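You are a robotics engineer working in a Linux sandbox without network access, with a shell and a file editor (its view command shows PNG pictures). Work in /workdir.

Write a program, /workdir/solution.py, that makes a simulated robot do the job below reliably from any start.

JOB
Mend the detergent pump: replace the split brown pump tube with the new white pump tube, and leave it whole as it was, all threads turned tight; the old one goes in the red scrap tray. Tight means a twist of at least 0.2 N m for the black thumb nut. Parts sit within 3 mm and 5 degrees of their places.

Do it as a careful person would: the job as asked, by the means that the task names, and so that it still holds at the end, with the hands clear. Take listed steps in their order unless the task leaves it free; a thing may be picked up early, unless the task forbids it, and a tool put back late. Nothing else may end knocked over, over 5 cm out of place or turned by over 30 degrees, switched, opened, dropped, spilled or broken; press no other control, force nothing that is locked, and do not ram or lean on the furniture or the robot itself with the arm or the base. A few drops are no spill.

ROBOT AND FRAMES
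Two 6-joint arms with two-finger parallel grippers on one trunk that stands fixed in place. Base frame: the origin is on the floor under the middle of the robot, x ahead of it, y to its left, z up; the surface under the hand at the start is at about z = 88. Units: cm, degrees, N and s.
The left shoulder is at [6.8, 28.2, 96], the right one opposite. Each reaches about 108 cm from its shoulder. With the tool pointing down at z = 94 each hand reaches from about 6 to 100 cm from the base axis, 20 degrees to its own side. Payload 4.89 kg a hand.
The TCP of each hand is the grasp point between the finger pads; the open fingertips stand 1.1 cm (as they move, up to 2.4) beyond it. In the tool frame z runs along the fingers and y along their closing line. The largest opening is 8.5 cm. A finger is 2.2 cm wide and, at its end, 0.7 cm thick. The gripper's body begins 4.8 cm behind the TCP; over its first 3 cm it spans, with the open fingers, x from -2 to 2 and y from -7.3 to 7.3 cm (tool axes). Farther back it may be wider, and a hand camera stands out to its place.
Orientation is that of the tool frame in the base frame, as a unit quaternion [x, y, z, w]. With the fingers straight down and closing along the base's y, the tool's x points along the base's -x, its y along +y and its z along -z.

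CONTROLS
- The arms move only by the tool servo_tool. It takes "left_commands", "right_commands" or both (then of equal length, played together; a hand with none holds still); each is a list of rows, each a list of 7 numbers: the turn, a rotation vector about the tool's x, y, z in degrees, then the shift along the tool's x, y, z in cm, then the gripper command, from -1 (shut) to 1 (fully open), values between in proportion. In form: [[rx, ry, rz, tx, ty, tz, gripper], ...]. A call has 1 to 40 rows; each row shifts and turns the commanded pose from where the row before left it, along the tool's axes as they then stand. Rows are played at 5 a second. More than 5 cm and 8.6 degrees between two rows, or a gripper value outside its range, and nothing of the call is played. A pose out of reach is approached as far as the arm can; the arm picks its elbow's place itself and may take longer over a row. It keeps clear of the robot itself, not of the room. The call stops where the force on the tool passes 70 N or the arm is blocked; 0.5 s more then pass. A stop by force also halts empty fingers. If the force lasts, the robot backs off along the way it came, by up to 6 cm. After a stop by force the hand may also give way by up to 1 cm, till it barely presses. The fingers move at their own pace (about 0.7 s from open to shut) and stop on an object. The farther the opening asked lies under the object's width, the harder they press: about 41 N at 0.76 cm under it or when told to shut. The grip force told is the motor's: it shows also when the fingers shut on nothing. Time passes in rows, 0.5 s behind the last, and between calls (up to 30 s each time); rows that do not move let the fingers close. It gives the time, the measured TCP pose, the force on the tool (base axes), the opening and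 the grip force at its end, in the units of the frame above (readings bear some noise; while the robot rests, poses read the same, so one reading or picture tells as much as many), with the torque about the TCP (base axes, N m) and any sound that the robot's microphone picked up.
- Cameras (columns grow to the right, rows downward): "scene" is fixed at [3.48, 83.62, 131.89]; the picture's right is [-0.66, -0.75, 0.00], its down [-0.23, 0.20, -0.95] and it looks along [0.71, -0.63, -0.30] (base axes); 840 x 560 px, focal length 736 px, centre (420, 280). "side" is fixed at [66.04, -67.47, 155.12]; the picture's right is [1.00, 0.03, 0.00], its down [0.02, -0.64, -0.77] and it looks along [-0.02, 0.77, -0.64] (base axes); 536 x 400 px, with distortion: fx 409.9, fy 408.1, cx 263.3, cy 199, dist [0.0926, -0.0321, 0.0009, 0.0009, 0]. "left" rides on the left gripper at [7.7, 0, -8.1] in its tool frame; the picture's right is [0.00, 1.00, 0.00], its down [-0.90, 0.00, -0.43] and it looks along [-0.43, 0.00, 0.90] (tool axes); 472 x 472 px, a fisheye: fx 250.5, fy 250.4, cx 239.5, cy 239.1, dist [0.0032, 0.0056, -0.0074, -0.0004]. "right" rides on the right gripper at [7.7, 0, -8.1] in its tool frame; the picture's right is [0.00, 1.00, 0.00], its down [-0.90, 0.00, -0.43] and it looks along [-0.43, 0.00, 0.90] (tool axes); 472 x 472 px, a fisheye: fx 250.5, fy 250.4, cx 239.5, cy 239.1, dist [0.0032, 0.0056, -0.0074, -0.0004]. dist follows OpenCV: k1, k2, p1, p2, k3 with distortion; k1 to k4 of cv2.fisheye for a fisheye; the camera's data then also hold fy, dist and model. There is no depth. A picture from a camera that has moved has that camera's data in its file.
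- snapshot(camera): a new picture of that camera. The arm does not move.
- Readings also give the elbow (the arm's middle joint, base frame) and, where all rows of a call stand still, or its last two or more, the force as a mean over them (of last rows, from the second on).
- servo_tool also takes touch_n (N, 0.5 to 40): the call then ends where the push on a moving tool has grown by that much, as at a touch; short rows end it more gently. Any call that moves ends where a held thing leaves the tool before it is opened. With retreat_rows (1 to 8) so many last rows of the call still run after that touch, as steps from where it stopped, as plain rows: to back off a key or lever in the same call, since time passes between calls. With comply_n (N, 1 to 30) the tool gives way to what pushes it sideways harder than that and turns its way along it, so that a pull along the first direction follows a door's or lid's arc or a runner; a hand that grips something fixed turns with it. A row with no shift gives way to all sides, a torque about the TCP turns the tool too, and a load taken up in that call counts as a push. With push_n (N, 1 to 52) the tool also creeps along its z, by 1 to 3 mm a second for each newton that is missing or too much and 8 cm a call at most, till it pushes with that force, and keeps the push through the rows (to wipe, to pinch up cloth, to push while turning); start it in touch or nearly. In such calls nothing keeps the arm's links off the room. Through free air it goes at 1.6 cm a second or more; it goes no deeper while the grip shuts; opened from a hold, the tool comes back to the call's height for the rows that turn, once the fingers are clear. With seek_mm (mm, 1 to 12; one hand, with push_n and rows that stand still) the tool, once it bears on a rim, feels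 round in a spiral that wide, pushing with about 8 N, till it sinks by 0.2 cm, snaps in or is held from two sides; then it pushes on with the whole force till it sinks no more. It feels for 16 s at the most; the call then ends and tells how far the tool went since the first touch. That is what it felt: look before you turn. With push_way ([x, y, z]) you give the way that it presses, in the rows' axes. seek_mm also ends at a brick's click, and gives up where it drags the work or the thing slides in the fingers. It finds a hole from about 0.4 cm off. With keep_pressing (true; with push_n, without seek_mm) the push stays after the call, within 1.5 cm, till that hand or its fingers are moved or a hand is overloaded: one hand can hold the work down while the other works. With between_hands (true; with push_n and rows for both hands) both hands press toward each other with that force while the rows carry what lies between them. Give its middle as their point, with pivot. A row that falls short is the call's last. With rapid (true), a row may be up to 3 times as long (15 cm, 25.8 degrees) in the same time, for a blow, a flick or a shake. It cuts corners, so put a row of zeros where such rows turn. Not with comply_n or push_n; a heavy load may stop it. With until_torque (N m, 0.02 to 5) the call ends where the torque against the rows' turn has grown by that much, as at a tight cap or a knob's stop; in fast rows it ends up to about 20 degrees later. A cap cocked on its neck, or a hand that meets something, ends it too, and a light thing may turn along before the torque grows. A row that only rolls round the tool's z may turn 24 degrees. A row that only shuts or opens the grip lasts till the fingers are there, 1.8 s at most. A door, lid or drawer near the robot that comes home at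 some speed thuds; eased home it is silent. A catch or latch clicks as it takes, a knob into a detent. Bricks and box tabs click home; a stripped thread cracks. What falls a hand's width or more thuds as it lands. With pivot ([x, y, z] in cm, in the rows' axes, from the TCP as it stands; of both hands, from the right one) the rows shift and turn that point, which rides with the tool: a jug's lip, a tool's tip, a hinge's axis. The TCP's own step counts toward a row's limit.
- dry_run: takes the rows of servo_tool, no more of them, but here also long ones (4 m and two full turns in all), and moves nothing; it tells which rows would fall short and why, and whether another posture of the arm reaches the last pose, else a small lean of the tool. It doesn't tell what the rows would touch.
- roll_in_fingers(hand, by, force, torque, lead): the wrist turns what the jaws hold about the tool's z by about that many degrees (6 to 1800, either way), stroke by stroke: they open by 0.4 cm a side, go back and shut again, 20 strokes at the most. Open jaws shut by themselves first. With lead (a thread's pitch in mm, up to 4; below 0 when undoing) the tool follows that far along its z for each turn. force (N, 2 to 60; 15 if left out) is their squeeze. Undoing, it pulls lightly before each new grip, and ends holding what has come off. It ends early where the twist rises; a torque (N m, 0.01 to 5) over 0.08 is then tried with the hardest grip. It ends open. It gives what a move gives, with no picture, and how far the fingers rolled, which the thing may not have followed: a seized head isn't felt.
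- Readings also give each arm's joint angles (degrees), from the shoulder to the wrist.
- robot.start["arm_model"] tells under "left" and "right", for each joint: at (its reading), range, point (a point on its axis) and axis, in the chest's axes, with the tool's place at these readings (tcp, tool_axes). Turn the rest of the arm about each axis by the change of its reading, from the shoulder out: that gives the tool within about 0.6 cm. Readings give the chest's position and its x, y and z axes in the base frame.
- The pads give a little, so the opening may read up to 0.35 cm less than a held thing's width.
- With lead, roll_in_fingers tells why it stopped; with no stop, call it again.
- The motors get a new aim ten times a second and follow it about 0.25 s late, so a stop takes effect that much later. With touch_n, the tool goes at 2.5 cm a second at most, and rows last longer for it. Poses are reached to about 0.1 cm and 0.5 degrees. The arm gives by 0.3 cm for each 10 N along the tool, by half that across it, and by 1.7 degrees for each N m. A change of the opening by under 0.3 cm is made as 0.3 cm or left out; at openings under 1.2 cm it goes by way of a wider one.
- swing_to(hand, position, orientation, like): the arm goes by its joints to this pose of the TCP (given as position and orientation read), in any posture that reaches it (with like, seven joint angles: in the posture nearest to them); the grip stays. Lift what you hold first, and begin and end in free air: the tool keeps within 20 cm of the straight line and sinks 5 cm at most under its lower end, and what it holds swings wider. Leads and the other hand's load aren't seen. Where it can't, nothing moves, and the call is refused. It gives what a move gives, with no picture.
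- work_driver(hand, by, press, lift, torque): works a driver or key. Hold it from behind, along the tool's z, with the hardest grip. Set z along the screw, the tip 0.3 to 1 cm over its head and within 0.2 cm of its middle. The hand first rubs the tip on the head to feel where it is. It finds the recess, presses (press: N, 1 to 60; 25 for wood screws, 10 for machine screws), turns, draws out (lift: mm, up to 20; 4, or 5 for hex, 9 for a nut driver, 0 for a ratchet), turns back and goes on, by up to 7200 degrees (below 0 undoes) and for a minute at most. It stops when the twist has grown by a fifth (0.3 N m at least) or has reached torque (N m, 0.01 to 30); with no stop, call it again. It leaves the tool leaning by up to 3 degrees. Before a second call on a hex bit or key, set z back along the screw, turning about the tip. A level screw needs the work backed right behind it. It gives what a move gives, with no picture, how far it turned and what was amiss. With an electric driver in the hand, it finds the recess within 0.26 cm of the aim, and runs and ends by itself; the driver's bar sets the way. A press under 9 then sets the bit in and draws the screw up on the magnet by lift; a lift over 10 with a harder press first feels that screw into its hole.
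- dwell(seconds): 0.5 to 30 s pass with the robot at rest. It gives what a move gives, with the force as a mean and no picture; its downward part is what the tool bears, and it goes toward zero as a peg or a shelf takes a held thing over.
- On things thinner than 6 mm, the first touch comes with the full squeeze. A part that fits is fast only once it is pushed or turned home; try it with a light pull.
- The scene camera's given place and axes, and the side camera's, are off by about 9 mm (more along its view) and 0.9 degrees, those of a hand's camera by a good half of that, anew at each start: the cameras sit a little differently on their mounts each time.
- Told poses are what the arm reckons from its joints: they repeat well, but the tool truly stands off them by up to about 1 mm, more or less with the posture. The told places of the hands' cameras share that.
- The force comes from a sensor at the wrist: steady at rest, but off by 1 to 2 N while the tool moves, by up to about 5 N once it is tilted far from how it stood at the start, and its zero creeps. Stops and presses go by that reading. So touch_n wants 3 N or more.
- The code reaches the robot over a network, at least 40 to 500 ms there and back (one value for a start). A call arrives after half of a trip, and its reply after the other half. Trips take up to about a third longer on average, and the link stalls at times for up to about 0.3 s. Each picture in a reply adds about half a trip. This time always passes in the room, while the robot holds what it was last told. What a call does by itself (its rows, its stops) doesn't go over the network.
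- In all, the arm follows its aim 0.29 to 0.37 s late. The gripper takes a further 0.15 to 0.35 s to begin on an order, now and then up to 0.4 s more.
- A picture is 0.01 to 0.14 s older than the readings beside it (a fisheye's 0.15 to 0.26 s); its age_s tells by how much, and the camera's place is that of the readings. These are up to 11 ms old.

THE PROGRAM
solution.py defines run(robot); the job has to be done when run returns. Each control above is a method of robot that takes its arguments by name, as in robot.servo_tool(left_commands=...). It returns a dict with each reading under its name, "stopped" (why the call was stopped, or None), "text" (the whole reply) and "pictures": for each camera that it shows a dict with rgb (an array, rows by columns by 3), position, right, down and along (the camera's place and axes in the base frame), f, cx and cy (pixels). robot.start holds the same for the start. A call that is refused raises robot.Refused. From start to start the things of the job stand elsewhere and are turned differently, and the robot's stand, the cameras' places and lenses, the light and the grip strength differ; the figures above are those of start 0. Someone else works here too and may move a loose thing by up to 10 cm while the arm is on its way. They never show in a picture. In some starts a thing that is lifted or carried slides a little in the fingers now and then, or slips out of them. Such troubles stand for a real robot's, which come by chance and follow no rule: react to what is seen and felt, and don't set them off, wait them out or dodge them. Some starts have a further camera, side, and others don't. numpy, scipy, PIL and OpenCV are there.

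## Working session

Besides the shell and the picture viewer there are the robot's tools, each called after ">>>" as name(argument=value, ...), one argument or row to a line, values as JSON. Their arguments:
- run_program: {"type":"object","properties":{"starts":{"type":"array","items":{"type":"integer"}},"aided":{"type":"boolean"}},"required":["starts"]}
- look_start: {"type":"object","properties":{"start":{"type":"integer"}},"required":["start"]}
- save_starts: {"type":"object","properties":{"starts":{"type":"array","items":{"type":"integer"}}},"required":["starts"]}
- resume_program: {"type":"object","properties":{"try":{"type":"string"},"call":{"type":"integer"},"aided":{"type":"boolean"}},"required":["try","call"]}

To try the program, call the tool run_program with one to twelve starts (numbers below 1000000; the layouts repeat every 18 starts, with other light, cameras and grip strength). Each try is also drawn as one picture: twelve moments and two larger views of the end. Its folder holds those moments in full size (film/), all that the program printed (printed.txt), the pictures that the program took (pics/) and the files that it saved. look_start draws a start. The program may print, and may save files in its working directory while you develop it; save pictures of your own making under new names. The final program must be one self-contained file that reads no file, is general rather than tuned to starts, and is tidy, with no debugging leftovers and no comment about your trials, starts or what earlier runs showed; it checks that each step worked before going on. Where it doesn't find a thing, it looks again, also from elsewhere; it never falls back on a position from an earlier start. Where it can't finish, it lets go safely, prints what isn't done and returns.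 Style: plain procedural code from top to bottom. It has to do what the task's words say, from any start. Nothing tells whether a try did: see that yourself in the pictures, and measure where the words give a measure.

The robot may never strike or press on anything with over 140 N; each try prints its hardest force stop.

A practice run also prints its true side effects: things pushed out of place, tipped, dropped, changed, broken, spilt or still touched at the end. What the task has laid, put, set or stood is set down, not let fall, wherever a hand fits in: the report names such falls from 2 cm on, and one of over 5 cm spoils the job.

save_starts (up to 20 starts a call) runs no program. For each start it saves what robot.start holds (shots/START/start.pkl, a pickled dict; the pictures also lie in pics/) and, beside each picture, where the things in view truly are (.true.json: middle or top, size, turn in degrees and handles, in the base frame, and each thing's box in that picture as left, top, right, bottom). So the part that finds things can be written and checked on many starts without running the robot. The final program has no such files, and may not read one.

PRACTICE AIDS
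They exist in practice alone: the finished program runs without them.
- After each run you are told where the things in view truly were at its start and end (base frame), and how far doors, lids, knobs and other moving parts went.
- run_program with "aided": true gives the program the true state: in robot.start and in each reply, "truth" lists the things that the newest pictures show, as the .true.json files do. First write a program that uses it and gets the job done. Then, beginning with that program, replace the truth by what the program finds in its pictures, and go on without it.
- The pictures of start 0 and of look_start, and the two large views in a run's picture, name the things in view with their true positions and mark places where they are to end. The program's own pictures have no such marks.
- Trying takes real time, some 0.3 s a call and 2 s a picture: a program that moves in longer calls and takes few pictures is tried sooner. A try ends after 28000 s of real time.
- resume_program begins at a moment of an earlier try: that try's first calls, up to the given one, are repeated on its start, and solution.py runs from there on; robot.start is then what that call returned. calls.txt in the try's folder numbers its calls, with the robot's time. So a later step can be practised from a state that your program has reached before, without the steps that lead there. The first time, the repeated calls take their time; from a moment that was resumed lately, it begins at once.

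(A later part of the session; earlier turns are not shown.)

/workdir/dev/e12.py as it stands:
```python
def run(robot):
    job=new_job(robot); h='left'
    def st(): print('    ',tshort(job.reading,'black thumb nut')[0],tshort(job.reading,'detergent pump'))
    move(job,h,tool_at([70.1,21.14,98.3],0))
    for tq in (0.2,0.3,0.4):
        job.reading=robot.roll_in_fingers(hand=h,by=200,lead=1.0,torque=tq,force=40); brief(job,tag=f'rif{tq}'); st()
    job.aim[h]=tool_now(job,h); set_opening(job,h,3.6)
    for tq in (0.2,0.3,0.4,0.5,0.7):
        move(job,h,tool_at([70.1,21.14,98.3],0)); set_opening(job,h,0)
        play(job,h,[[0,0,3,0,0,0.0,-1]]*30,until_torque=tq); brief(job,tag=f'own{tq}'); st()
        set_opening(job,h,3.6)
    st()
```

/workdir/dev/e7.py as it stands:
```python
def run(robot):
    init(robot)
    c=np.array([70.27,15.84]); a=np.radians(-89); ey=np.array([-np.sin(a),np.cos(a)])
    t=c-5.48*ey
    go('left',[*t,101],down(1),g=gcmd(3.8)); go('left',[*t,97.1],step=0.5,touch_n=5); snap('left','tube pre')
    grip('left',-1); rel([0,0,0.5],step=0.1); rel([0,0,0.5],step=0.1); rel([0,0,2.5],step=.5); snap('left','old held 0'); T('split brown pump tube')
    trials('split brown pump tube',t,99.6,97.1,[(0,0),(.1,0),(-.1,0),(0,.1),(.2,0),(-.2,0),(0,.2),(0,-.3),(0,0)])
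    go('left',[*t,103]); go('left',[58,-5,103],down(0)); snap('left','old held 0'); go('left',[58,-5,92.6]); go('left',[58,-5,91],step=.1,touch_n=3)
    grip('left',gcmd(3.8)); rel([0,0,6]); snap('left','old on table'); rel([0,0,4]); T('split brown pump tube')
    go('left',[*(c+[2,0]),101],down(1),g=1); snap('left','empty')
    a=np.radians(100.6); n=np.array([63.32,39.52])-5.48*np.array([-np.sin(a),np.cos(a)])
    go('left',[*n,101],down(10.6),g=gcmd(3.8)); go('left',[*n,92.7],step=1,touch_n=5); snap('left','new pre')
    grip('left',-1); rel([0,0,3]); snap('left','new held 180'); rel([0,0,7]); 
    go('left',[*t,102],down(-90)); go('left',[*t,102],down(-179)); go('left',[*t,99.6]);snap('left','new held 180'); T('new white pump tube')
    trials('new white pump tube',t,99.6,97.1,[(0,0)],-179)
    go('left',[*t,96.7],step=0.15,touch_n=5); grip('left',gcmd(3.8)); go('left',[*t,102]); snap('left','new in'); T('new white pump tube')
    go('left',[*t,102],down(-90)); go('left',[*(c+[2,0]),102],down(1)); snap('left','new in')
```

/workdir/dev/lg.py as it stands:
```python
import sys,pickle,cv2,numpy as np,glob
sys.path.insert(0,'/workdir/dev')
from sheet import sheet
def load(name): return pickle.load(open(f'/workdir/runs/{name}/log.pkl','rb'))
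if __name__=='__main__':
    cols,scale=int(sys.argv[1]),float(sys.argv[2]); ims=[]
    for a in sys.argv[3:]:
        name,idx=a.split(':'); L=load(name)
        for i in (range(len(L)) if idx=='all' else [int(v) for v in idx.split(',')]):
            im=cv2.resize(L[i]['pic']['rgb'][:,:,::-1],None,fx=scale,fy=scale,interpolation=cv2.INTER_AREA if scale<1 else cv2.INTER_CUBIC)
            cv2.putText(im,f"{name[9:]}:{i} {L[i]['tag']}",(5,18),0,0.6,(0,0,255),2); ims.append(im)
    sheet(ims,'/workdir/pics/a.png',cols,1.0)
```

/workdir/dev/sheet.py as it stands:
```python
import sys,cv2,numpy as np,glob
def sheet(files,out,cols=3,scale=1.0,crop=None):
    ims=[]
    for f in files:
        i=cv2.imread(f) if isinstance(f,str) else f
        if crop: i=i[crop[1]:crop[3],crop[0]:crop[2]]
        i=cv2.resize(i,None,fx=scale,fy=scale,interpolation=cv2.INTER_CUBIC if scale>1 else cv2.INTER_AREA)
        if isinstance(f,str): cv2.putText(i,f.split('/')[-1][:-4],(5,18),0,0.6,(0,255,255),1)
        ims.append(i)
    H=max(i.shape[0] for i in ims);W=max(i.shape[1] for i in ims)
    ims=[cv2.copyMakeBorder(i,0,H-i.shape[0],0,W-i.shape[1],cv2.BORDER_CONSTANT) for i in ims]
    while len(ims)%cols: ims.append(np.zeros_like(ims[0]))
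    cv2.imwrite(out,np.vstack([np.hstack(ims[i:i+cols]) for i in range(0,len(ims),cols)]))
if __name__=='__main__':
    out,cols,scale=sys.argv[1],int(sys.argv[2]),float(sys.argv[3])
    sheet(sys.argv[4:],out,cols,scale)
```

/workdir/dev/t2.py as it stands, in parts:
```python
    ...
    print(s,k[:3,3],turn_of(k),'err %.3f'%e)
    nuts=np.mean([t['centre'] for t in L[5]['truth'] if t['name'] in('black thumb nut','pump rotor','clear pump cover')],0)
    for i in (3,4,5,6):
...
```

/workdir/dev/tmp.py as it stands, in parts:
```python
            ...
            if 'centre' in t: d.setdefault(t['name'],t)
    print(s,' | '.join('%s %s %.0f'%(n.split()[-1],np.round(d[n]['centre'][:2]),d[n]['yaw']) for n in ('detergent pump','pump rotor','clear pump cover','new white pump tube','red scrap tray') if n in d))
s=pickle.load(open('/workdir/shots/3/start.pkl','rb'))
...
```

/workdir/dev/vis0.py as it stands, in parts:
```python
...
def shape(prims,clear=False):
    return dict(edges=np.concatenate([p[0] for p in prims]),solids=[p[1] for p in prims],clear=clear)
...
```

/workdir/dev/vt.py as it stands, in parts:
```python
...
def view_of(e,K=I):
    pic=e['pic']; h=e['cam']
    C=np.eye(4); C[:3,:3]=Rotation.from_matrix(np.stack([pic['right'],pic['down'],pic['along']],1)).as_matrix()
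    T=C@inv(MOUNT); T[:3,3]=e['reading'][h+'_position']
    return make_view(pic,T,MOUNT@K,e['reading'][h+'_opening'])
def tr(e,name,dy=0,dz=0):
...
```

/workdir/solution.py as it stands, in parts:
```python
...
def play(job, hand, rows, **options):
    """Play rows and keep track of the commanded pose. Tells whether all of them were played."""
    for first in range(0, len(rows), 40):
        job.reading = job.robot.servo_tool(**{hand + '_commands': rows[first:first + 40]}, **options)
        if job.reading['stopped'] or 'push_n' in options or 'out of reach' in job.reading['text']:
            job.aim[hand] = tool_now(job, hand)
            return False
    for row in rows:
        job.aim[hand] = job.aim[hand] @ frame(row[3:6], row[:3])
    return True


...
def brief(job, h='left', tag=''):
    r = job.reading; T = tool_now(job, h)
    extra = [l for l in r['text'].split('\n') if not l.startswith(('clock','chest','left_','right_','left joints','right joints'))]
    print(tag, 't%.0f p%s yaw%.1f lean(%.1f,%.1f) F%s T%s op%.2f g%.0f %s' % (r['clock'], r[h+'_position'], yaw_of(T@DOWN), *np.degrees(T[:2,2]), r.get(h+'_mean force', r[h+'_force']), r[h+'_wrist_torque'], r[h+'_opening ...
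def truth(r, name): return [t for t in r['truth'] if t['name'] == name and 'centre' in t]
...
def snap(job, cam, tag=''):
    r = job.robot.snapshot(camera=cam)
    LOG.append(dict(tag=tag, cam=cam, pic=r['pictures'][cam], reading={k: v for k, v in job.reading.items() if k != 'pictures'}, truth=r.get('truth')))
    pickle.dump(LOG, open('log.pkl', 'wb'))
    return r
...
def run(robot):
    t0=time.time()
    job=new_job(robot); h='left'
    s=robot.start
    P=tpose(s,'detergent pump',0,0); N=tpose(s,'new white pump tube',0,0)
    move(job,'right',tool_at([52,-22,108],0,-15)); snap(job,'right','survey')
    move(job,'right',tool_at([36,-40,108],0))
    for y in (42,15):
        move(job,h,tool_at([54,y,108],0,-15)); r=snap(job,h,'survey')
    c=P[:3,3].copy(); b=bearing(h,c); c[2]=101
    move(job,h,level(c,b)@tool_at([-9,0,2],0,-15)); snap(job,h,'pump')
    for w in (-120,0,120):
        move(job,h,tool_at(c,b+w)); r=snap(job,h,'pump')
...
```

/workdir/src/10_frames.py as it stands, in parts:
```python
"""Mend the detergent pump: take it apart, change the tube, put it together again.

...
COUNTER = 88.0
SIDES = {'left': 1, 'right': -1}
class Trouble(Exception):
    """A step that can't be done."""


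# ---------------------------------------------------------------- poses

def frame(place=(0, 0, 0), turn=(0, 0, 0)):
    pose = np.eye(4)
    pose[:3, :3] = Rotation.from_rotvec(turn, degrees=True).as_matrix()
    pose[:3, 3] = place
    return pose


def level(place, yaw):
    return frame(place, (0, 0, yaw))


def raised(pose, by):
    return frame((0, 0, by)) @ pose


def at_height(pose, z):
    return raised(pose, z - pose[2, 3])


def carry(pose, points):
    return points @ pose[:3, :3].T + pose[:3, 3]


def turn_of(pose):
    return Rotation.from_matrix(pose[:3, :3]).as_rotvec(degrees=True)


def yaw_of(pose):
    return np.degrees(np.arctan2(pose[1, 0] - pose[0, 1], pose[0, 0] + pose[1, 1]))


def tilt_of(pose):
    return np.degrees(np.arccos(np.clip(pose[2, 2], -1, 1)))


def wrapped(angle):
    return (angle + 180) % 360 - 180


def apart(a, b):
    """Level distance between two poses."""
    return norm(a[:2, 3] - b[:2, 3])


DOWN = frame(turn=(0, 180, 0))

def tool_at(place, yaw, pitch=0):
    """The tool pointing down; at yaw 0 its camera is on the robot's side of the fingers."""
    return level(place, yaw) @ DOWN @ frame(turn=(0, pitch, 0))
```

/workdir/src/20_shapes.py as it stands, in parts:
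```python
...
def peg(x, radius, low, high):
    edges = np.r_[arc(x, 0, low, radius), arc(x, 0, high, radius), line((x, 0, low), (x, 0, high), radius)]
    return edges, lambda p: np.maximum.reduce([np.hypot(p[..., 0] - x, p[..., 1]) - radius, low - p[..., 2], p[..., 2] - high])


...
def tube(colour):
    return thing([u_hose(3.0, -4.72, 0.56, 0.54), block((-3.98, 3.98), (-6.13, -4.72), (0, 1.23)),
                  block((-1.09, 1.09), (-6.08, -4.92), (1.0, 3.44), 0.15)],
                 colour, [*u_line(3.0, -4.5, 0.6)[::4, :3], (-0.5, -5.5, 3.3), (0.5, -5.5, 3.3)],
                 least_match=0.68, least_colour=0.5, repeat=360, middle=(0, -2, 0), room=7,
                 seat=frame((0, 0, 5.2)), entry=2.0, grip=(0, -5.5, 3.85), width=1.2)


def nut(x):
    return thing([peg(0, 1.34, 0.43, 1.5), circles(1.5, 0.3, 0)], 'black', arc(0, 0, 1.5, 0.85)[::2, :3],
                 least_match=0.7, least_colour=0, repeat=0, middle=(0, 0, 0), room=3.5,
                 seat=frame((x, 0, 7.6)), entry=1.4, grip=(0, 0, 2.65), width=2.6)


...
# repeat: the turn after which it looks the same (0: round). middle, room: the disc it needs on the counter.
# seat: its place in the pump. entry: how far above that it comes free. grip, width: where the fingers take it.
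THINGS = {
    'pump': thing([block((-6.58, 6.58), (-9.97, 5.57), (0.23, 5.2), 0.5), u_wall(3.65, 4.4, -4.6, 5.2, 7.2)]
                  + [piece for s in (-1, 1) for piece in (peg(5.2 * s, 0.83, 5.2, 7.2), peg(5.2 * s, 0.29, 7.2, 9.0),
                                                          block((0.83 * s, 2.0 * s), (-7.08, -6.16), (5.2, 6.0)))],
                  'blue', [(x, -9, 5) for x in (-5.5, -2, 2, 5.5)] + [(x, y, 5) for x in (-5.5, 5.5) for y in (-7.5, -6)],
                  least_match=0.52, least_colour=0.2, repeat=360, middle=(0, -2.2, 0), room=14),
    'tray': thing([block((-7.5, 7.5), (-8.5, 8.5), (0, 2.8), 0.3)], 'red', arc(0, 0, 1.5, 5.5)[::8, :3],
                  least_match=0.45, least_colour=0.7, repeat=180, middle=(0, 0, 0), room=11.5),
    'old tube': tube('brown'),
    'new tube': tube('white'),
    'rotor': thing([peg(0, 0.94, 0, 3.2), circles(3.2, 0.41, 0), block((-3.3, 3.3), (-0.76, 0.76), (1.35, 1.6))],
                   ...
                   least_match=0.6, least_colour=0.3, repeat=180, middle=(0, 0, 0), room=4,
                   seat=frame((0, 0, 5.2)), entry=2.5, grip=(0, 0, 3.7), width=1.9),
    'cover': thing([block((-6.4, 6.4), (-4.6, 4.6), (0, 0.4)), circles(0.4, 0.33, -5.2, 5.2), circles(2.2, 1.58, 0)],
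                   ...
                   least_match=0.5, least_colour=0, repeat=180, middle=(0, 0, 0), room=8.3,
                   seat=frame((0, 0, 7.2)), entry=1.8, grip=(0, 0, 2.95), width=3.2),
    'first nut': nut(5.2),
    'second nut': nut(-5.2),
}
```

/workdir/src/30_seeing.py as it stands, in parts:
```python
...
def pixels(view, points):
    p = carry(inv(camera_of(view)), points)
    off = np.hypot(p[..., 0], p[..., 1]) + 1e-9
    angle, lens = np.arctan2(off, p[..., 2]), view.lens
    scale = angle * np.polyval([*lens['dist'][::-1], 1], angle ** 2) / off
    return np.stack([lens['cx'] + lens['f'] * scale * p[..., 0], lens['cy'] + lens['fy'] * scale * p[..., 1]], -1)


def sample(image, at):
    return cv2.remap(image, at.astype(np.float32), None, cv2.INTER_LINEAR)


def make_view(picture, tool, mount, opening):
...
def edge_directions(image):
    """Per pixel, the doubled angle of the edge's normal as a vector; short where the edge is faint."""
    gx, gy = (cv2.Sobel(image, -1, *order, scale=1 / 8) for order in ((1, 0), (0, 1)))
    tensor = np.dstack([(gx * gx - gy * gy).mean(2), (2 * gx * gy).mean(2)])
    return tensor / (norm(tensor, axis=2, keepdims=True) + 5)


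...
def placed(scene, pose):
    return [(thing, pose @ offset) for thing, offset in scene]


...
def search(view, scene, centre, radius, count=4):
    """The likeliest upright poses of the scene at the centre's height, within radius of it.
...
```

View /workdir/pics/a.png

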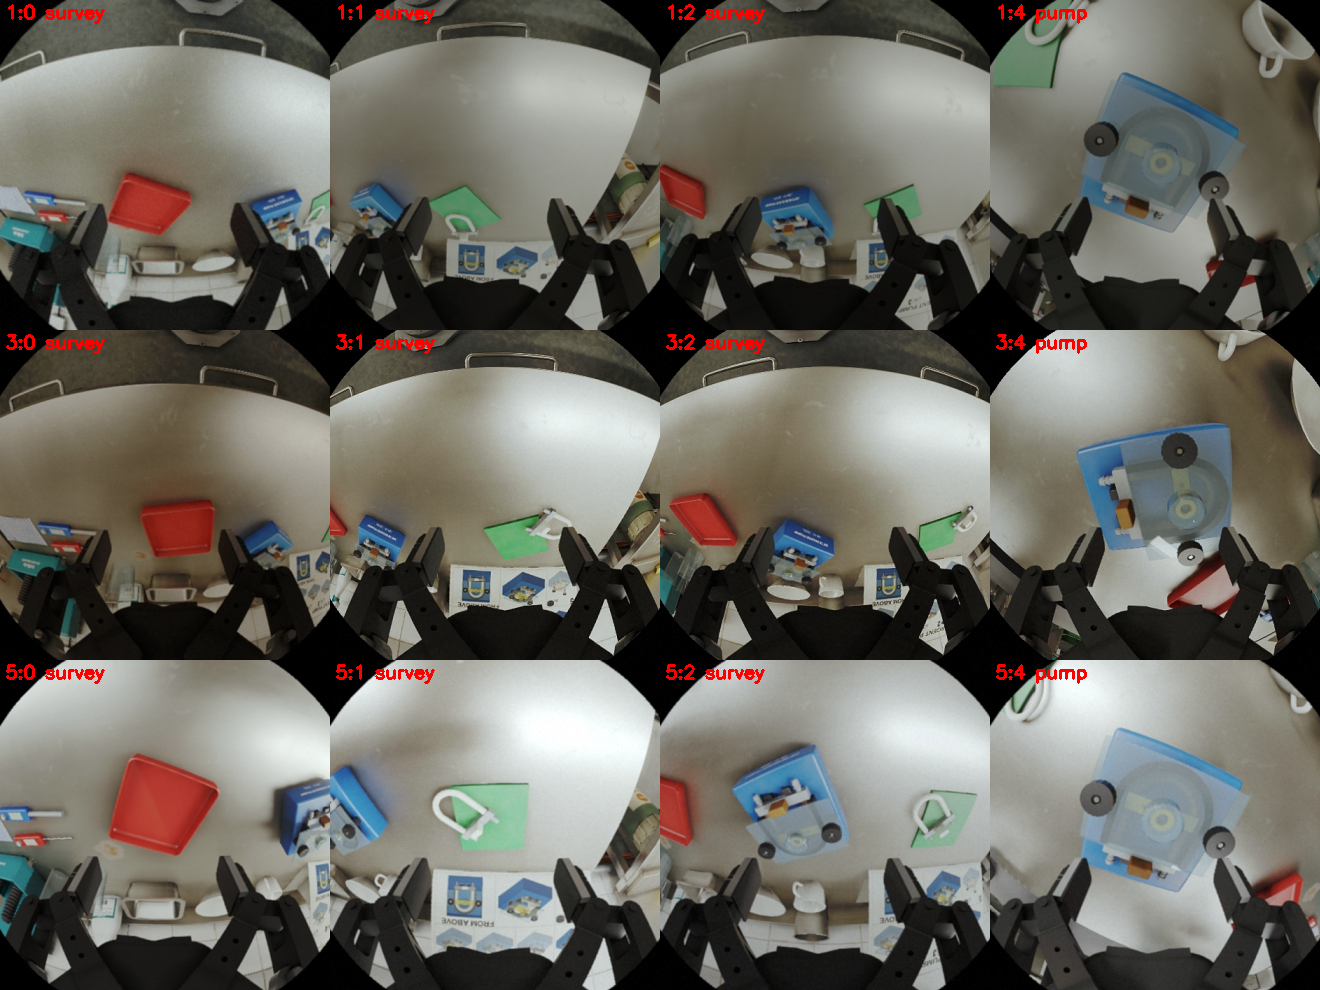

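```bash
cd /workdir; cat > src/40_motion.py <<'E'
# ---------------------------------------------------------------- moving the arms
# One hand works at a time. job.aim is its commanded pose, job.hold the pose of the held part in its tool frame.

def tool_now(job):
    turn = Rotation.from_quat(job.reading[job.hand + '_orientation']).as_rotvec(degrees=True)
    return frame(job.reading[job.hand + '_position'], turn)


def opening(job):
    return job.reading[job.hand + '_opening']


def bearing(hand, place):
    """The yaw of a downward tool at this place when its wrist joint is in mid range."""
    x, y = place[0] - 6, place[1] - 42 * SIDES[hand]
    return np.degrees(np.arctan2(y, x) + SIDES[hand] * np.arcsin(min(1, 13.3 / np.hypot(x, y))))


def wrist_angle(hand, tool):
    return wrapped(yaw_of(tool @ DOWN) - bearing(hand, tool[:3, 3]))


def ceiling(hand, place):
    """How high a downward tool can get over this place."""
    out = np.sqrt(np.maximum(0, (place[0] - 6) ** 2 + (place[1] - 42 * SIDES[hand]) ** 2 - 13.3 ** 2)) - 10
    return 71.5 + np.sqrt(np.maximum(0, 81.68 ** 2 - out ** 2))


def rows_to(job, end, step):
    """Rows for a straight move, turning the way round that keeps the wrist joint within its range."""
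    places = np.array([job.aim[:3, 3], end[:3, 3]])
    yaws = np.array([bearing(job.hand, p[:3, 3]) + wrist_angle(job.hand, p) for p in (job.aim, end)])
    leans = np.array([turn_of(inv(tool_at((0, 0, 0), y)) @ p) for y, p in zip(yaws, (job.aim, end))])
    count = int(max(norm(places[1] - places[0]) / step, (abs(yaws[1] - yaws[0]) + norm(leans[1] - leans[0])) / 8)) + 1
    rows, before = [], job.aim
    for share in np.arange(1, count + 1) / count:
        mix = np.array([1 - share, share])
        pose = tool_at(mix @ places, mix @ yaws) @ frame(turn=mix @ leans)
        change = inv(before) @ pose
        rows.append([*turn_of(change).tolist(), *change[:3, 3].tolist(), job.grip])
        before = pose
    return rows


def settle(job):
    """Let the arm come to rest and make sure that the fingers still have their part."""
    job.reading = job.robot.dwell(seconds=0.5)
    if job.held and opening(job) < THINGS[job.held].width - 0.7:
        raise Slipped


def play(job, rows, **options):
    """Play rows and keep track of the commanded pose. Tells whether all of them were played."""
    for first in range(0, len(rows), 40):
        job.reading = job.robot.servo_tool(**{job.hand + '_commands': rows[first:first + 40]}, **options)
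        if job.reading['stopped'] or 'push_n' in options or 'out of reach' in job.reading['text']:
            job.aim = tool_now(job)
            settle(job)
            return False
    for row in rows:
        job.aim = job.aim @ frame(row[3:6], row[:3])
    return True


def move(job, pose, step=4.0):
    if not play(job, rows_to(job, pose, step)) and not near(job.aim, pose, 1, 5):
        raise Trouble(f"the {job.hand} hand can't get to {pose[:3, 3].round(1)}")
    miss = inv(job.aim) @ tool_now(job)
    job.aim = job.aim @ frame(0.25 * miss[:3, 3], 0.25 * turn_of(miss))


def touches(job, pose, gently=True):
    """Move toward the pose; tells whether something stopped the hand on the way."""
    return not play(job, rows_to(job, pose, 0.15 if gently else 0.5), touch_n=3.5 if gently else 6)


def roll(job, by, pitch=0.0, **options):
    count = int(abs(by) / 23.5) + 1
    return play(job, [[0, 0, float(by / count), 0, 0, float(pitch * by / 360 / count), job.grip]] * count, **options)


def set_opening(job, width):
    job.grip = float(np.clip(width / 4.25 - 1, -1, 1))
    play(job, [[0, 0, 0, 0, 0, 0, job.grip]])


def aloft(job, tool):
    """The pose raised till the fingers and their part pass over the pump."""
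    points = [(0, 0, 2.4), *(carry(job.hold, THINGS[job.held].edges[:, :3]) if job.held else ())]
    lift = max(0, COUNTER + 10.8 - carry(tool, np.array(points))[:, 2].min())
    return at_height(tool, min(tool[2, 3] + lift, ceiling(job.hand, tool[:3, 3])))


def rise(job):
    above = aloft(job, job.aim)
    if above[2, 3] > job.aim[2, 3] + 0.5:
        move(job, above, 1.5)


def travel(job, pose):
    """Go up and across to above this pose."""
    rise(job)
    move(job, aloft(job, pose))


def rest(job):
    travel(job, tool_at((36, 41 * SIDES[job.hand], COUNTER + 20), 0))


def use(job, hand):
    """Take the working hand out of the way and go on with this one."""
    if hand != job.hand:
        rest(job)
        job.hand, job.grip = hand, 1.0
        job.aim = tool_now(job)


E
cat > src/50_finding.py <<'E'
# ---------------------------------------------------------------- keeping track of the things
# job.poses holds where the loose things were last seen, job.mounted the parts on the pump, in the pump's frame.

PLOT = np.stack(np.meshgrid(np.arange(36, 90, 0.5), np.arange(-50, 62, 0.5), COUNTER), -1)[:, :, 0]
PADS = frame((0, 0, 1.5))


def scene_of(job, name):
    parts = job.mounted if name == 'pump' else {}
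    return [(THINGS[name], np.eye(4))] + [(THINGS[part], seat) for part, seat in parts.items()]


def middle_of(job, name):
    return carry(job.poses[name], np.array(THINGS[name].middle))


def look(job):
    """A view from the resting hand. It also tells anew how the held part sits in the fingers."""
    settle(job)
    picture = job.robot.snapshot(camera=job.hand)['pictures'][job.hand]
    tool = tool_now(job)
    tool[:3, :3] = Rotation.from_matrix(np.c_[picture['right'], picture['down'], picture['along']] @ MOUNT[:3, :3].T).as_matrix()
    view = make_view(picture, tool, job.mounts.get(job.hand, MOUNT), opening(job))
    if job.held:
        part, pads = THINGS[job.held], tool @ PADS
        fits = [fit(view, [(part, inv(PADS) @ job.hold)], pads @ frame((0, 0, slid)), (0.05, 0.05, 0.5, 1.5, 4, 1)) for slid in (0, 0.5, 1)]
        best = max(fits, key=lambda found: found.match)
        if best.match >= part.least_match:
            job.hold = inv(tool) @ best.pose @ inv(PADS) @ job.hold
    return view


def look_from(job, x, y):
    place = np.array([x, y, COUNTER + 20.0])
    while ceiling(job.hand, place) < place[2]:
        place[:2] += 0.02 * ((6, 42 * SIDES[job.hand]) - place[:2])
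    travel(job, tool_at(place, bearing(job.hand, place)))
    return look(job)


def sighting(job, view, name, radius=13):
    """The best fit of the thing in this view, within radius of the hand, or None."""
    thing, scene = THINGS[name], scene_of(job, name)
    others = [(THINGS[job.held], view.tool @ job.hold)] if job.held else []
    if job.hand not in job.mounts:
        heights, count, spread = np.arange(-1.8, 1.9, 0.6), 2, (1, 1, 0.7, 1, 1, 3)
    elif 'tube' in name:
        heights, count, spread = [0.4], 4, (0.5, 0.5, 0.5, 5, 5, 4)
    else:
        heights, count, spread = [0], 4, (0.5, 0.5, 0.03, 0.1, 0.1, 3)
    starts = [pose for height in heights for pose in search(view, scene, (*view.tool[:2, 3], COUNTER + height), radius, count)]
    if name in job.poses:
        starts.append(level((*job.poses[name][:2, 3], COUNTER + np.mean(heights)), yaw_of(job.poses[name])))
    twins = [pose for other, pose in job.poses.items() if other != name and THINGS[other].colour == thing.colour]
    fits = [fit(view, scene, pose, spread, 0.5, others) for pose in starts]
    fits = [found for found in fits if found.match >= thing.least_match and found.colour >= thing.least_colour
            and found.shown > 0.4 and all(apart(found.pose, twin) > 1.5 for twin in twins)]
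    return max(fits, key=merit, default=None)


def merit(found):
    return found.match * found.shown ** 0.3


def sighted(job, view, name, radius=13):
    """Tells whether the view shows the thing, and notes where."""
    found = sighting(job, view, name, radius)
    if found:
        turned = THINGS[name].repeat == 180 and abs(wrapped(yaw_of(found.pose) - yaw_of(job.poses[name]))) > 90
        job.poses[name] = found.pose @ level((0, 0, 0), 180 * turned)
    return bool(found)


def find(job, name):
    """Look for a thing that isn't where it was: all round that place, then all over this hand's side."""
    x, y, _ = middle_of(job, name)
    around = [(x - 3, y), (x - 12, y), (x - 3, y + 11), (x - 3, y - 11)]
    for place in around + [(x, y * SIDES[job.hand]) for x in (62, 46, 74) for y in (14, 40, -10)]:
        if sighted(job, look_from(job, *place), name, 22):
            return
    raise Trouble(f"the {name} can't be found")


def close_in(job, name, tool_pose):
    """Hover above tool_pose(), which depends on where the named thing is, till a look from there leaves it the same."""
    for _ in range(6):
        travel(job, tool_pose())
        if not sighted(job, look(job), name):
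            find(job, name)
        elif near(job.aim, aloft(job, tool_pose()), 1, 6):
            return
    raise Trouble(f"the {name} can't be seen steadily")


def bare_counter(view):
    """For each point of the plot, how far all round it the view shows plain counter."""
    plain = view.clear * (norm(edge_directions(cv2.GaussianBlur(view.rgb, (0, 0), 1.5)), axis=2) < 0.55)
    plain = np.pad(sample(cv2.erode(plain, np.ones((3, 3))), pixels(view, PLOT))[1:-1, 1:-1], 1)
    regions = cv2.connectedComponents(plain, connectivity=4)[1]
    largest = np.bincount(regions[plain > 0], minlength=1).argmax()
    return 0.5 * cv2.distanceTransform(plain * (regions == largest), cv2.DIST_L2, 5)


def survey(job):
    """Find the pump, the new tube and the tray, and map where the counter is bare."""
    seen = {'pump': [], 'new tube': [], 'tray': []}
    for x in (62, 48, 72):
        for hand in ('right', 'left'):
            use(job, hand)
            for y in (38, 14):
                view = look_from(job, x, y * SIDES[hand])
                job.bare = np.maximum(job.bare, bare_counter(view))
                for name, fits in seen.items():
                    fits.extend(filter(None, [sighting(job, view, name, 28)]))
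        if all(seen.values()):
            job.poses = {name: max(fits, key=merit).pose for name, fits in seen.items()}
            return
    raise Trouble('not found: ' + ', '.join(name for name, fits in seen.items() if not fits))


def calibrate(job, name):
    """Learn how the camera sits on this hand by seeing a standing thing from several sides."""
    for _ in range(3):
        views, poses = [], []
        for ahead, aside, wrist, pitch in ((-8, 5, 0, -10), (-8, -5, 0, -10), (0, 0, -120, 0), (0, 0, 0, 0), (0, 0, 120, 0)):
            middle = middle_of(job, name)
            over = level((*middle[:2], COUNTER + 13), bearing(job.hand, middle))
            travel(job, over @ tool_at((ahead, aside, 0), wrist, pitch))
            view = look(job)
            if sighted(job, view, name, 18):
                views.append(view)
                poses.append(job.poses[name])
        if len(views) < 4:
            find(job, name)
            continue
        mount, misfit = true_mount(views, poses, scene_of(job, name))
        if misfit < 0.25:
            job.mounts[job.hand] = mount
            return
    raise Trouble(f"the {job.hand} camera's views of the {name} don't agree")


E
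cat > src/60_handling.py <<'E'
# ---------------------------------------------------------------- taking and putting parts

PITCH = 0.1
TURNS = 6
STROKE = 320
TIGHT = 0.35


def handy(job, name, pose):
    """A round part may as well be turned to suit the wrist."""
    return pose if THINGS[name].repeat else level(pose[:3, 3], bearing(job.hand, pose[:3, 3]))


def pose_of(job, name):
    return handy(job, name, job.poses['pump'] @ job.mounted[name] if name in job.mounted else job.poses[name])


def seat_of(job, name, above=0):
    return handy(job, name, job.poses['pump'] @ raised(THINGS[name].seat, above))


def grip_of(job, name):
    """The tool's pose for taking the part, the way round that the wrist can also bring to the part's seat."""
    poses = [pose_of(job, name)] + [seat_of(job, name)] * (name != 'old tube')
    grips = [[pose @ tool_at(THINGS[name].grip, yaw) for pose in poses] for yaw in (0, 180)]
    return min(grips, key=lambda tools: max(abs(wrist_angle(job.hand, tool)) for tool in tools))[0]


def grasp(job, name):
    width = THINGS[name].width
    for _ in range(4):
        set_opening(job, 8.5)
        close_in(job, 'pump' if name in job.mounted else name, lambda: grip_of(job, name))
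        tool = grip_of(job, name)
        set_opening(job, width + 1.6)
        move(job, at_height(tool, job.aim[2, 3]))
        if not touches(job, tool, gently=False) or near(job.aim, tool, 0.4, 3):
            set_opening(job, 0)
            if abs(opening(job) - width) < 0.4:
                return
            set_opening(job, width + 1.6)
        rise(job)
    raise Trouble(f"the {name} can't be gripped")


def stroke(job, way, **options):
    """Take the nut anew and turn it through the wrist's range, way 1 down its thread, -1 up. Tells how far."""
    set_opening(job, 3.8)
    roll(job, wrist_angle(job.hand, job.aim) - way * STROKE / 2)
    set_opening(job, 0)
    roll(job, way * STROKE, PITCH, **options)
    return STROKE / 2 - way * wrist_angle(job.hand, job.aim)


def unscrew(job, name):
    """Turn the gripped nut up its thread till a light pull lifts it off."""
    turned = 0
    for _ in range(14):
        turned += stroke(job, -1)
        if turned > 360 * TURNS:
            start = job.aim
            if not touches(job, raised(start, 0.6)):
                return
            move(job, start)
    raise Trouble(f"the {name} doesn't come off")


def pick(job, name):
    grasp(job, name)
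    job.hold = inv(grip_of(job, name)) @ pose_of(job, name)
    if 'nut' in name and name in job.mounted:
        unscrew(job, name)
    job.held = name
    job.poses.pop(name, None)
    if job.mounted.pop(name, None) is not None:
        move(job, raised(job.aim, min(2, aloft(job, job.aim)[2, 3] - job.aim[2, 3])), 0.3)
    rise(job)


def release(job):
    """Open the fingers, lift the hand off and tell where the part was left."""
    name, job.held = job.held, None
    pose = tool_now(job) @ job.hold
    set_opening(job, THINGS[name].width + 1.6)
    rise(job)
    set_opening(job, 8.5)
    return pose


def gap_to(job, goal):
    return (inv(goal) @ tool_now(job) @ job.hold)[2, 3]


def lower(job, goal, way):
    """Lower the held part toward the goal through these (y, z) points of the goal's frame, till it bears."""
    tools = [goal @ frame((0, y, z)) @ inv(job.hold) for y, z in way]
    move(job, at_height(tools[0], job.aim[2, 3]))
    for number, tool in enumerate(tools):
        if touches(job, tool, gently=number > 0) and job.aim[2, 3] > tool[2, 3] + 0.25:
            break


def lying_at(job, middle, wrist=0):
    """The pose of the held part when it lies at this place."""
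    yaw = bearing(job.hand, middle) + wrist + yaw_of(DOWN @ job.hold)
    return level(middle, yaw) @ inv(frame(THINGS[job.held].middle))


def set_down(job, goal):
    """Put the held part down by touch. Tells whether it is seen lying there."""
    name = job.held
    lower(job, goal, [(0, 1.2), (0, -0.7)])
    if abs(gap_to(job, goal)) > 0.35:
        look(job)
        if abs(gap_to(job, goal)) > 0.45:
            rise(job)
            return False
    job.poses[name] = release(job)
    return sighted(job, look(job), name) and apart(job.poses[name], goal) < 1.5


def free_spot(job, name, hands):
    """The place on the bare counter, clear of everything and in these hands' reach, that is nearest to the pump."""
    room = THINGS[name].room
    free = job.bare >= room
    for hand in hands:
        free &= ceiling(hand, np.moveaxis(PLOT, 2, 0)) > COUNTER + 27
    for other in job.poses:
        free &= norm((PLOT - middle_of(job, other))[..., :2], axis=2) >= room + THINGS[other].room
    if not free.any():
        raise Trouble(f'there is no room for the {name}')
    spots = PLOT[free]
    return spots[(norm(spots - middle_of(job, 'pump'), axis=1) + 0.3 * spots[:, 0]).argmin()]


def park(job, name, wrist=0):
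    spot = free_spot(job, name, SIDES if name == 'old tube' else [job.hand])
    travel(job, lying_at(job, spot, wrist) @ inv(job.hold))
    look(job)
    done = set_down(job, lying_at(job, spot, wrist))
    if job.held:
        job.bare = np.minimum(job.bare, norm(PLOT - spot, axis=2))
    return done


def scrap(job, name):
    def goal():
        return lying_at(job, (*job.poses['tray'][:2, 3], COUNTER + 0.4))
    close_in(job, 'tray', lambda: goal() @ inv(job.hold))
    return set_down(job, goal())


def sits(job, name):
    """Tells whether a look shows the mounted part where it belongs. If not, it counts as loose again."""
    close_in(job, 'pump', lambda: grip_of(job, name))
    view, seat = look(job), pose_of(job, name)
    others = placed([item for item in scene_of(job, 'pump') if item[0] is not THINGS[name]], job.poses['pump'])
    found = fit(view, scene_of(job, name), seat, (0.1, 0.1, 0.1, 2, 2, 3), others=others)
    if found.match >= THINGS[name].least_match and near(found.pose, seat, 0.3, 5):
        return True
    del job.mounted[name]
    job.poses[name] = seat
    return False


def tighten(job, name):
    """Screw down a nut that stands on its thread. Tells whether it got tight, and not before its last turns."""
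    grasp(job, name)
    turned = 0
    while turned + STROKE < 360 * TURNS - 100:
        by = stroke(job, 1, until_torque=0.2)
        turned += by
        if by < STROKE - 10:
            break
    for _ in range(4):
        job.reading = job.robot.roll_in_fingers(hand=job.hand, by=900, force=40, torque=TIGHT, lead=10 * PITCH)
        turned += job.reading['fingers rolled']
        tight = 'torque asked for' in job.reading['text']
        if tight:
            break
    job.aim, job.mounted[name] = tool_now(job), THINGS[name].seat
    set_opening(job, THINGS[name].width + 1.6)
    rise(job)
    set_opening(job, 8.5)
    return tight and turned > 360 * (TURNS - 1.5)


def mount(job, name):
    """Put the held part in its place on the pump. Tells whether it sits there."""
    part, above = THINGS[name], TURNS * PITCH * ('nut' in name)
    if abs(wrist_angle(job.hand, seat_of(job, name) @ inv(job.hold))) > 170:
        park(job, name, 90)
        return False
    close_in(job, 'pump', lambda: seat_of(job, name, above) @ inv(job.hold))
    goal = seat_of(job, name, above)
    lower(job, goal, part.way_in)
    if gap_to(job, goal) > 0.35:
        play(job, [[0, 0, 0, 0, 0, 0, job.grip]] * 5, push_n=7, seek_mm=5)
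    if abs(gap_to(job, goal)) > 0.35:
        rise(job)
        return False
    release(job)
    job.mounted[name] = raised(part.seat, above)
    return (not above or tighten(job, name)) and sits(job, name)


def shift(job, name, put):
    """Take the part and put it, anew whenever it slips out or doesn't end where it should."""
    for _ in range(6):
        try:
            if job.held != name:
                pick(job, name)
            if put(job, name):
                return
        except Slipped:
            job.held, job.poses[name] = None, tool_now(job) @ job.hold
            set_opening(job, THINGS[name].width + 1.6)
            rise(job)
    raise Trouble(f"the {name} doesn't get to its place")


E
cat > src/70_job.py <<'E'
# ---------------------------------------------------------------- the job

TAKEN_OFF = ('first nut', 'second nut', 'cover', 'rotor', 'old tube')
PUT_ON = ('new tube', 'rotor', 'cover', 'first nut', 'second nut')


def best_hand(job, *names):
    return max(SIDES, key=lambda hand: min(ceiling(hand, middle_of(job, name)) for name in names))


def mend(job):
    survey(job)
    worker = best_hand(job, 'pump', 'new tube')
    use(job, worker)
    calibrate(job, 'pump')
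    for name in TAKEN_OFF:
        shift(job, name, park)
        job.to_do.pop(0)

    use(job, best_hand(job, 'tray', 'old tube'))
    if job.hand not in job.mounts:
        calibrate(job, 'old tube')
    shift(job, 'old tube', scrap)
    job.to_do.pop(0)

    use(job, worker)
    for name in PUT_ON:
        shift(job, name, mount)
        job.to_do.pop(0)


def let_go(job):
    """Put down what the hand still holds and take the hand away."""
    try:
        if job.held:
            park(job, job.held)
    except (Trouble, Slipped):
        pass
    job.held = None
    set_opening(job, opening(job) + 1.6)
    rest(job)


def run(robot):
    job = SimpleNamespace(robot=robot, reading=robot.start, hand='left', grip=1.0, held=None, hold=None, mounts={}, poses={},
                          mounted={name: THINGS[name].seat for name in TAKEN_OFF}, bare=np.zeros(PLOT.shape[:2]),
                          to_do=[f'take off the {name}' for name in TAKEN_OFF] + ['put the old tube in the tray']
                          + [f'put on the {name}' for name in PUT_ON])
    job.aim = tool_now(job)
    try:
        mend(job)
    except (Trouble, robot.Refused) as trouble:
        print(f'Stopped because {trouble}.')
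    try:
        let_go(job)
    except (Trouble, robot.Refused) as trouble:
        print(f'The hand is not clear because {trouble}.')
    print('Not done: ' + ', '.join(job.to_do) + '.' if job.to_do else 'The pump is mended.')
E
python - <<'E'
import re
p='/workdir/src/10_frames.py'; s=open(p).read()
s=s.replace('''    """A step that can't be done."""
''','''    """A step that can't be done."""


class Slipped(Exception):
    """The held part has left the fingers."""
''')
s=s.replace('''DOWN = frame''','''def near(a, b, distance, angle):
    return norm(a[:3, 3] - b[:3, 3]) < distance and norm(turn_of(inv(a) @ b)) < angle


DOWN = frame''')
open(p,'w').write(s)
p='/workdir/src/20_shapes.py'; s=open(p).read()
s=s.replace("entry=2.0,","way_in=[(-0.12, 2.6), (-0.12, 1.4), (0.05, 1.4), (0.05, -0.5)],\n                ")
s=s.replace("entry=1.4,","way_in=[(0, 1.4), (0, -0.5)],").replace("entry=2.5,","way_in=[(0, 3), (0, -0.5)],").replace("entry=1.8,","way_in=[(0, 2.4), (0, -0.5)],")
s=s.replace("entry: how far above that it comes free.","way_in: (y, z) points that lead to it.")
s=s.replace("peg(0, 1.34, 0.43, 1.5)","peg(0, 1.31, 0.43, 1.5)").replace("room=14","room=15").replace("least_match=0.45, least_colour=0.7","least_match=0.55, least_colour=0.7")
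open(p,'w').write(s)
E
cat > dev/wrap.py <<'E'


# ======== development logging (not part of the final program)
import pickle, time, traceback, functools
_F = open('dev.txt', 'w'); _LOG = []; _J = [None]; _N = [0]; _TRUTH = [None]
np.set_printoptions(precision=2, suppress=True, linewidth=200)
def say(*a):
    print(*a, file=_F); _F.flush()
_NAMES = {'pump': ('detergent pump', (0, -2.2, 4.5)), 'tray': ('red scrap tray', (0, 0, 1.4)), 'old tube': ('split brown pump tube', (0, -1.3, 1.72)),
          'new tube': ('new white pump tube', (0, -1.3, 1.72)), 'rotor': ('pump rotor', (0, 0, 1.6)), 'cover': ('clear pump cover', (0, 0, 1.1)),
          'first nut': ('black thumb nut', (0, 0, 0.75)), 'second nut': ('black thumb nut', (0, 0, 0.75))}
def _err(name, pose):
    n, c = _NAMES[name]; c = carry(pose, np.array(c))
    ts = [t for t in (_TRUTH[0] or []) if t['name'] == n and 'centre' in t]
    if not ts: return ''
    t = min(ts, key=lambda t: norm(c - t['centre']))
    return ' ERR %s yaw %.1f tilt %.1f/%s' % (c - t['centre'], wrapped(yaw_of(pose) - t['yaw']) if THINGS[name].repeat else 0, tilt_of(pose), t['tilt'])
class _Robot:
    def __init__(s, r): s.r = r; s.start = r.start; s.Refused = r.Refused
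    def __getattr__(s, k):
        def call(**kw):
            r = getattr(s.r, k)(**kw); _N[0] += 1
            if k == 'snapshot': _TRUTH[0] = r.get('truth'); return r
            h = _J[0].hand if _J[0] else 'left'
            extra = [l for l in r['text'].split('\n') if not l.startswith(('clock', 'chest', 'left_', 'right_', 'left joints', 'right joints'))]
            if extra or k == 'roll_in_fingers' or 'touch_n' in kw:
                say('      #%d t%.0f %s %s p%s F%s T%s op%.2f %s' % (_N[0], r['clock'], k[:5], {a: b for a, b in kw.items() if 'commands' not in a and a != 'hand'}, r[h + '_position'], r[h + '_force'], r[h + '_wrist_torque'], r[h + '_opening'], '; '.join(extra)[:200]))
            return r
        return call
def _wrap(fname, after=None, before=True):
    f = globals()[fname]
    def g(job, *a, **k):
        _J[0] = job
        args = [x if isinstance(x, (str, int, float)) else getattr(x, '__name__', '') for x in a]
        if before: say('#%d t%.0f' % (_N[0], job.reading['clock']), fname, *args)
        try: out = f(job, *a, **k)
        except Exception as e:
            if fname in ('pick', 'park', 'scrap', 'mount', 'mend'): say('   !!', fname, repr(e), 'tool', tool_now(job)[:3, 3], 'op', opening(job))
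            raise
        if after: after(job, out, *a)
        return out
    g.__name__ = fname
    globals()[fname] = g
def _after_look(job, view):
    _LOG.append(dict(tag=job.held or '', cam=job.hand, pic=view.lens, reading={k: v for k, v in job.reading.items() if k not in ('pictures', 'truth')}, truth=_TRUTH[0], call=_N[0],
                     state={k: (dict(v) if isinstance(v, dict) else v) for k, v in vars(job).items() if k not in ('robot', 'reading', 'bare')}))
    with open('look%03d.pkl' % (len(_LOG) - 1), 'wb') as f: pickle.dump(_LOG[-1], f)
    s = '   look %d at %s w%.0f' % (len(_LOG) - 1, view.tool[:3, 3], wrist_angle(job.hand, view.tool))
    if job.held:
        nominal = min((inv(tool_at(THINGS[job.held].grip, a)) for a in (0, 180)), key=lambda n: norm(turn_of(inv(n) @ job.hold)))
        d = inv(PADS) @ job.hold @ inv(nominal) @ PADS
        s += ' HOLD %s %s m%.2f' % (d[:3, 3], turn_of(d), max(x.match for x in _FITS[-3:])) + _err(job.held, view.tool @ job.hold)
    say(s)
_FITS = []; _fit = fit
def fit(*a, **k):
    _FITS.append(_fit(*a, **k)); return _FITS[-1]
_sighting = sighting
def sighting(job, view, name, *a, **k):
    n = len(_FITS); t = time.time(); f = _sighting(job, view, name, *a, **k)
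    rest_ = [x for x in _FITS[n:] if (not f or apart(x.pose, f.pose) > 1) and x.shown > 0.4]
    second = max(rest_, key=lambda x: x.match, default=None)
    say('      see', name, 'NONE' if not f else '%s y%.0f m%.2f s%.2f c%.2f' % (f.pose[:3, 3], yaw_of(f.pose), f.match, f.shown, f.colour) + _err(name, f.pose),
        '' if not second else '| 2nd m%.2f c%.2f %s' % (second.match, second.colour, second.pose[:2, 3].round()), '%.1fs' % (time.time() - t))
    return f
_true_mount = true_mount
def true_mount(*a):
    m, r = _true_mount(*a); d = inv(MOUNT) @ m; say('   mount', d[:3, 3], turn_of(d), 'rms %.3f' % r); return m, r
_wrap('look', _after_look, False)
for _n in ('mend', 'survey', 'calibrate', 'find', 'pick', 'unscrew', 'let_go'): _wrap(_n)
for _n in ('park', 'scrap', 'mount', 'tighten'): _wrap(_n, lambda job, out, *a, _n=_n: say('   ->', _n, out))
_wrap('sits', lambda job, out, name: say('   -> sits', out, 'm%.2f' % _FITS[-1].match, 'off', (inv(seat_of(job, name)) @ _FITS[-1].pose)[:3, 3], turn_of(inv(seat_of(job, name)) @ _FITS[-1].pose), _err(name, seat_of(job, name))), False)
_wrap('lower', lambda job, out, goal, way: say('   lower gap %.2f' % gap_to(job, goal)), False)
_wrap('grasp', lambda job, out, name: say('   grasped op %.2f' % opening(job)), False)
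_run = run
def run(robot):
    t = time.time()
    try: _run(_Robot(robot))
    except Exception: say(traceback.format_exc()); raise
    say('real %.0f s, %d calls' % (time.time() - t, _N[0]))
E
cat > dev/mk.sh <<'E'
#!/bin/bash
cd /workdir; cat src/*.py "$@" > solution.py; python -c "import ast;ast.parse(open('solution.py').read())"; python -m pyflakes solution.py 2>/dev/null; wc -l solution.py
E
chmod +x dev/mk.sh; dev/mk.sh
cat > dev/t6.py <<'E'
from vt import *
ims=[]
for s in range(1,7):
    L=load(f'016_start{s}'); B=0
    for i in (0,1,2):
        t=time.time(); b=bare_counter(view_of(L[i])); B=np.maximum(B,b)
    im=cv2.applyColorMap(np.uint8(np.clip(B*20,0,255)),cv2.COLORMAP_JET); im[B==0]=0
    im[abs(B-8.3)<.25]=255
    ims.append(cv2.resize(im,None,fx=2,fy=2,interpolation=0))
sheet(ims,'/workdir/pics/a.png',6)
E
python dev/t6.py
```

```text
940 solution.py
```

View /workdir/pics/a.png

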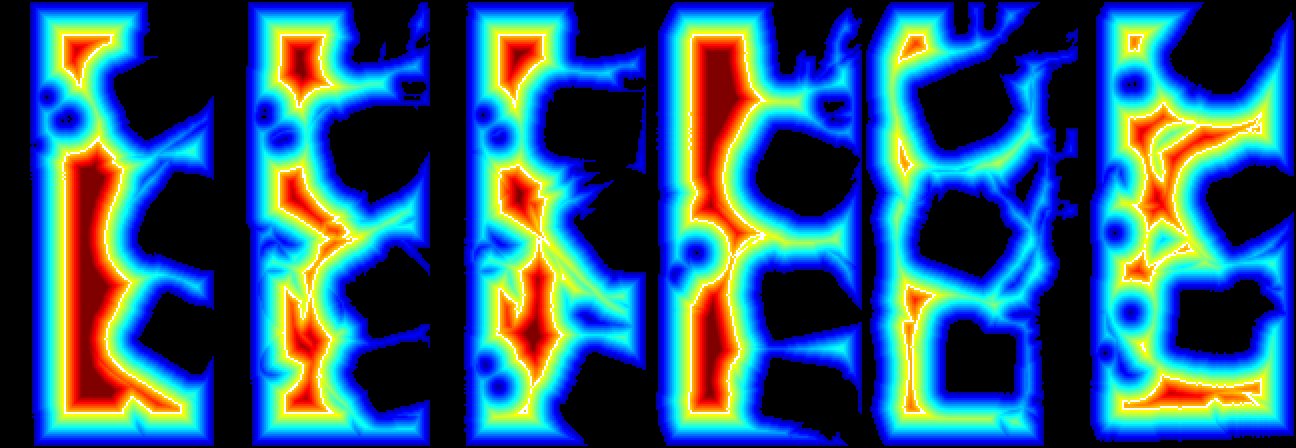

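```bash
cd /workdir; sed -i 's/np.arange(36, 90, 0.5)/np.arange(24, 90, 0.5)/; s/axis=2) < 0.55)/axis=2) < 0.75)/' src/50_finding.py; python dev/t6.py
```

```text
(no output)
```

View /workdir/pics/a.png

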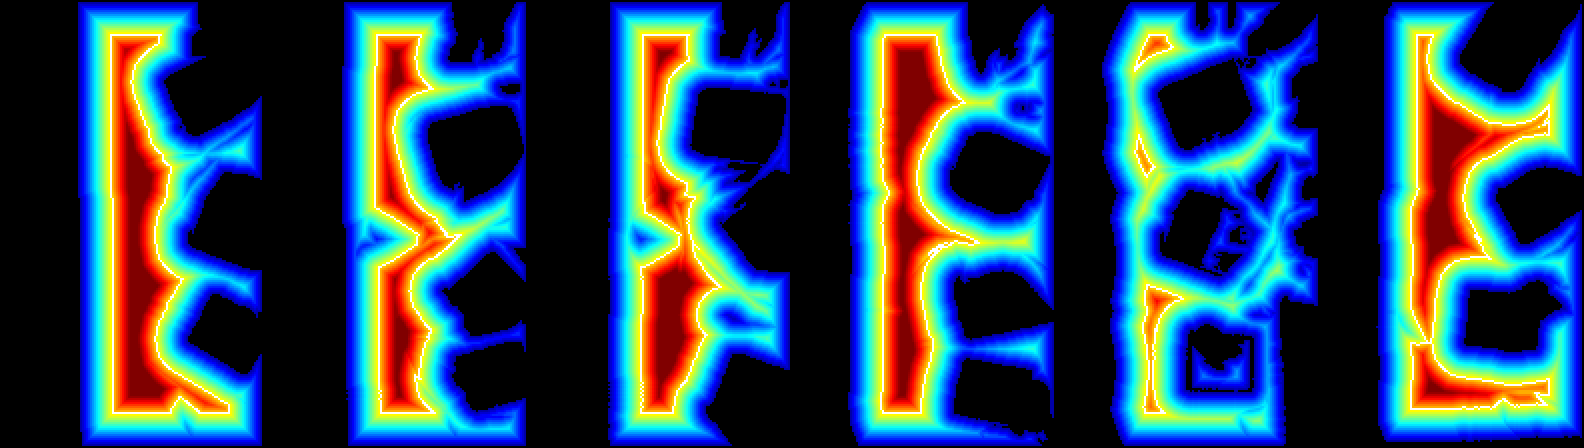

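```bash
cd /workdir; python - <<'E'
p='/workdir/src/50_finding.py'; s=open(p).read()
s=s.replace("axis=2) < 0.75)","axis=2) < 0.7)")
s=s.replace("""            use(job, hand)
            for y in (38, 14):""","""            use(job, hand)
            job.bare = np.maximum(job.bare, bare_counter(look(job)))
            for y in (38, 14):""")
open(p,'w').write(s)
E
dev/mk.sh dev/wrap.py; nproc
```

```text
1020 solution.py
2
```

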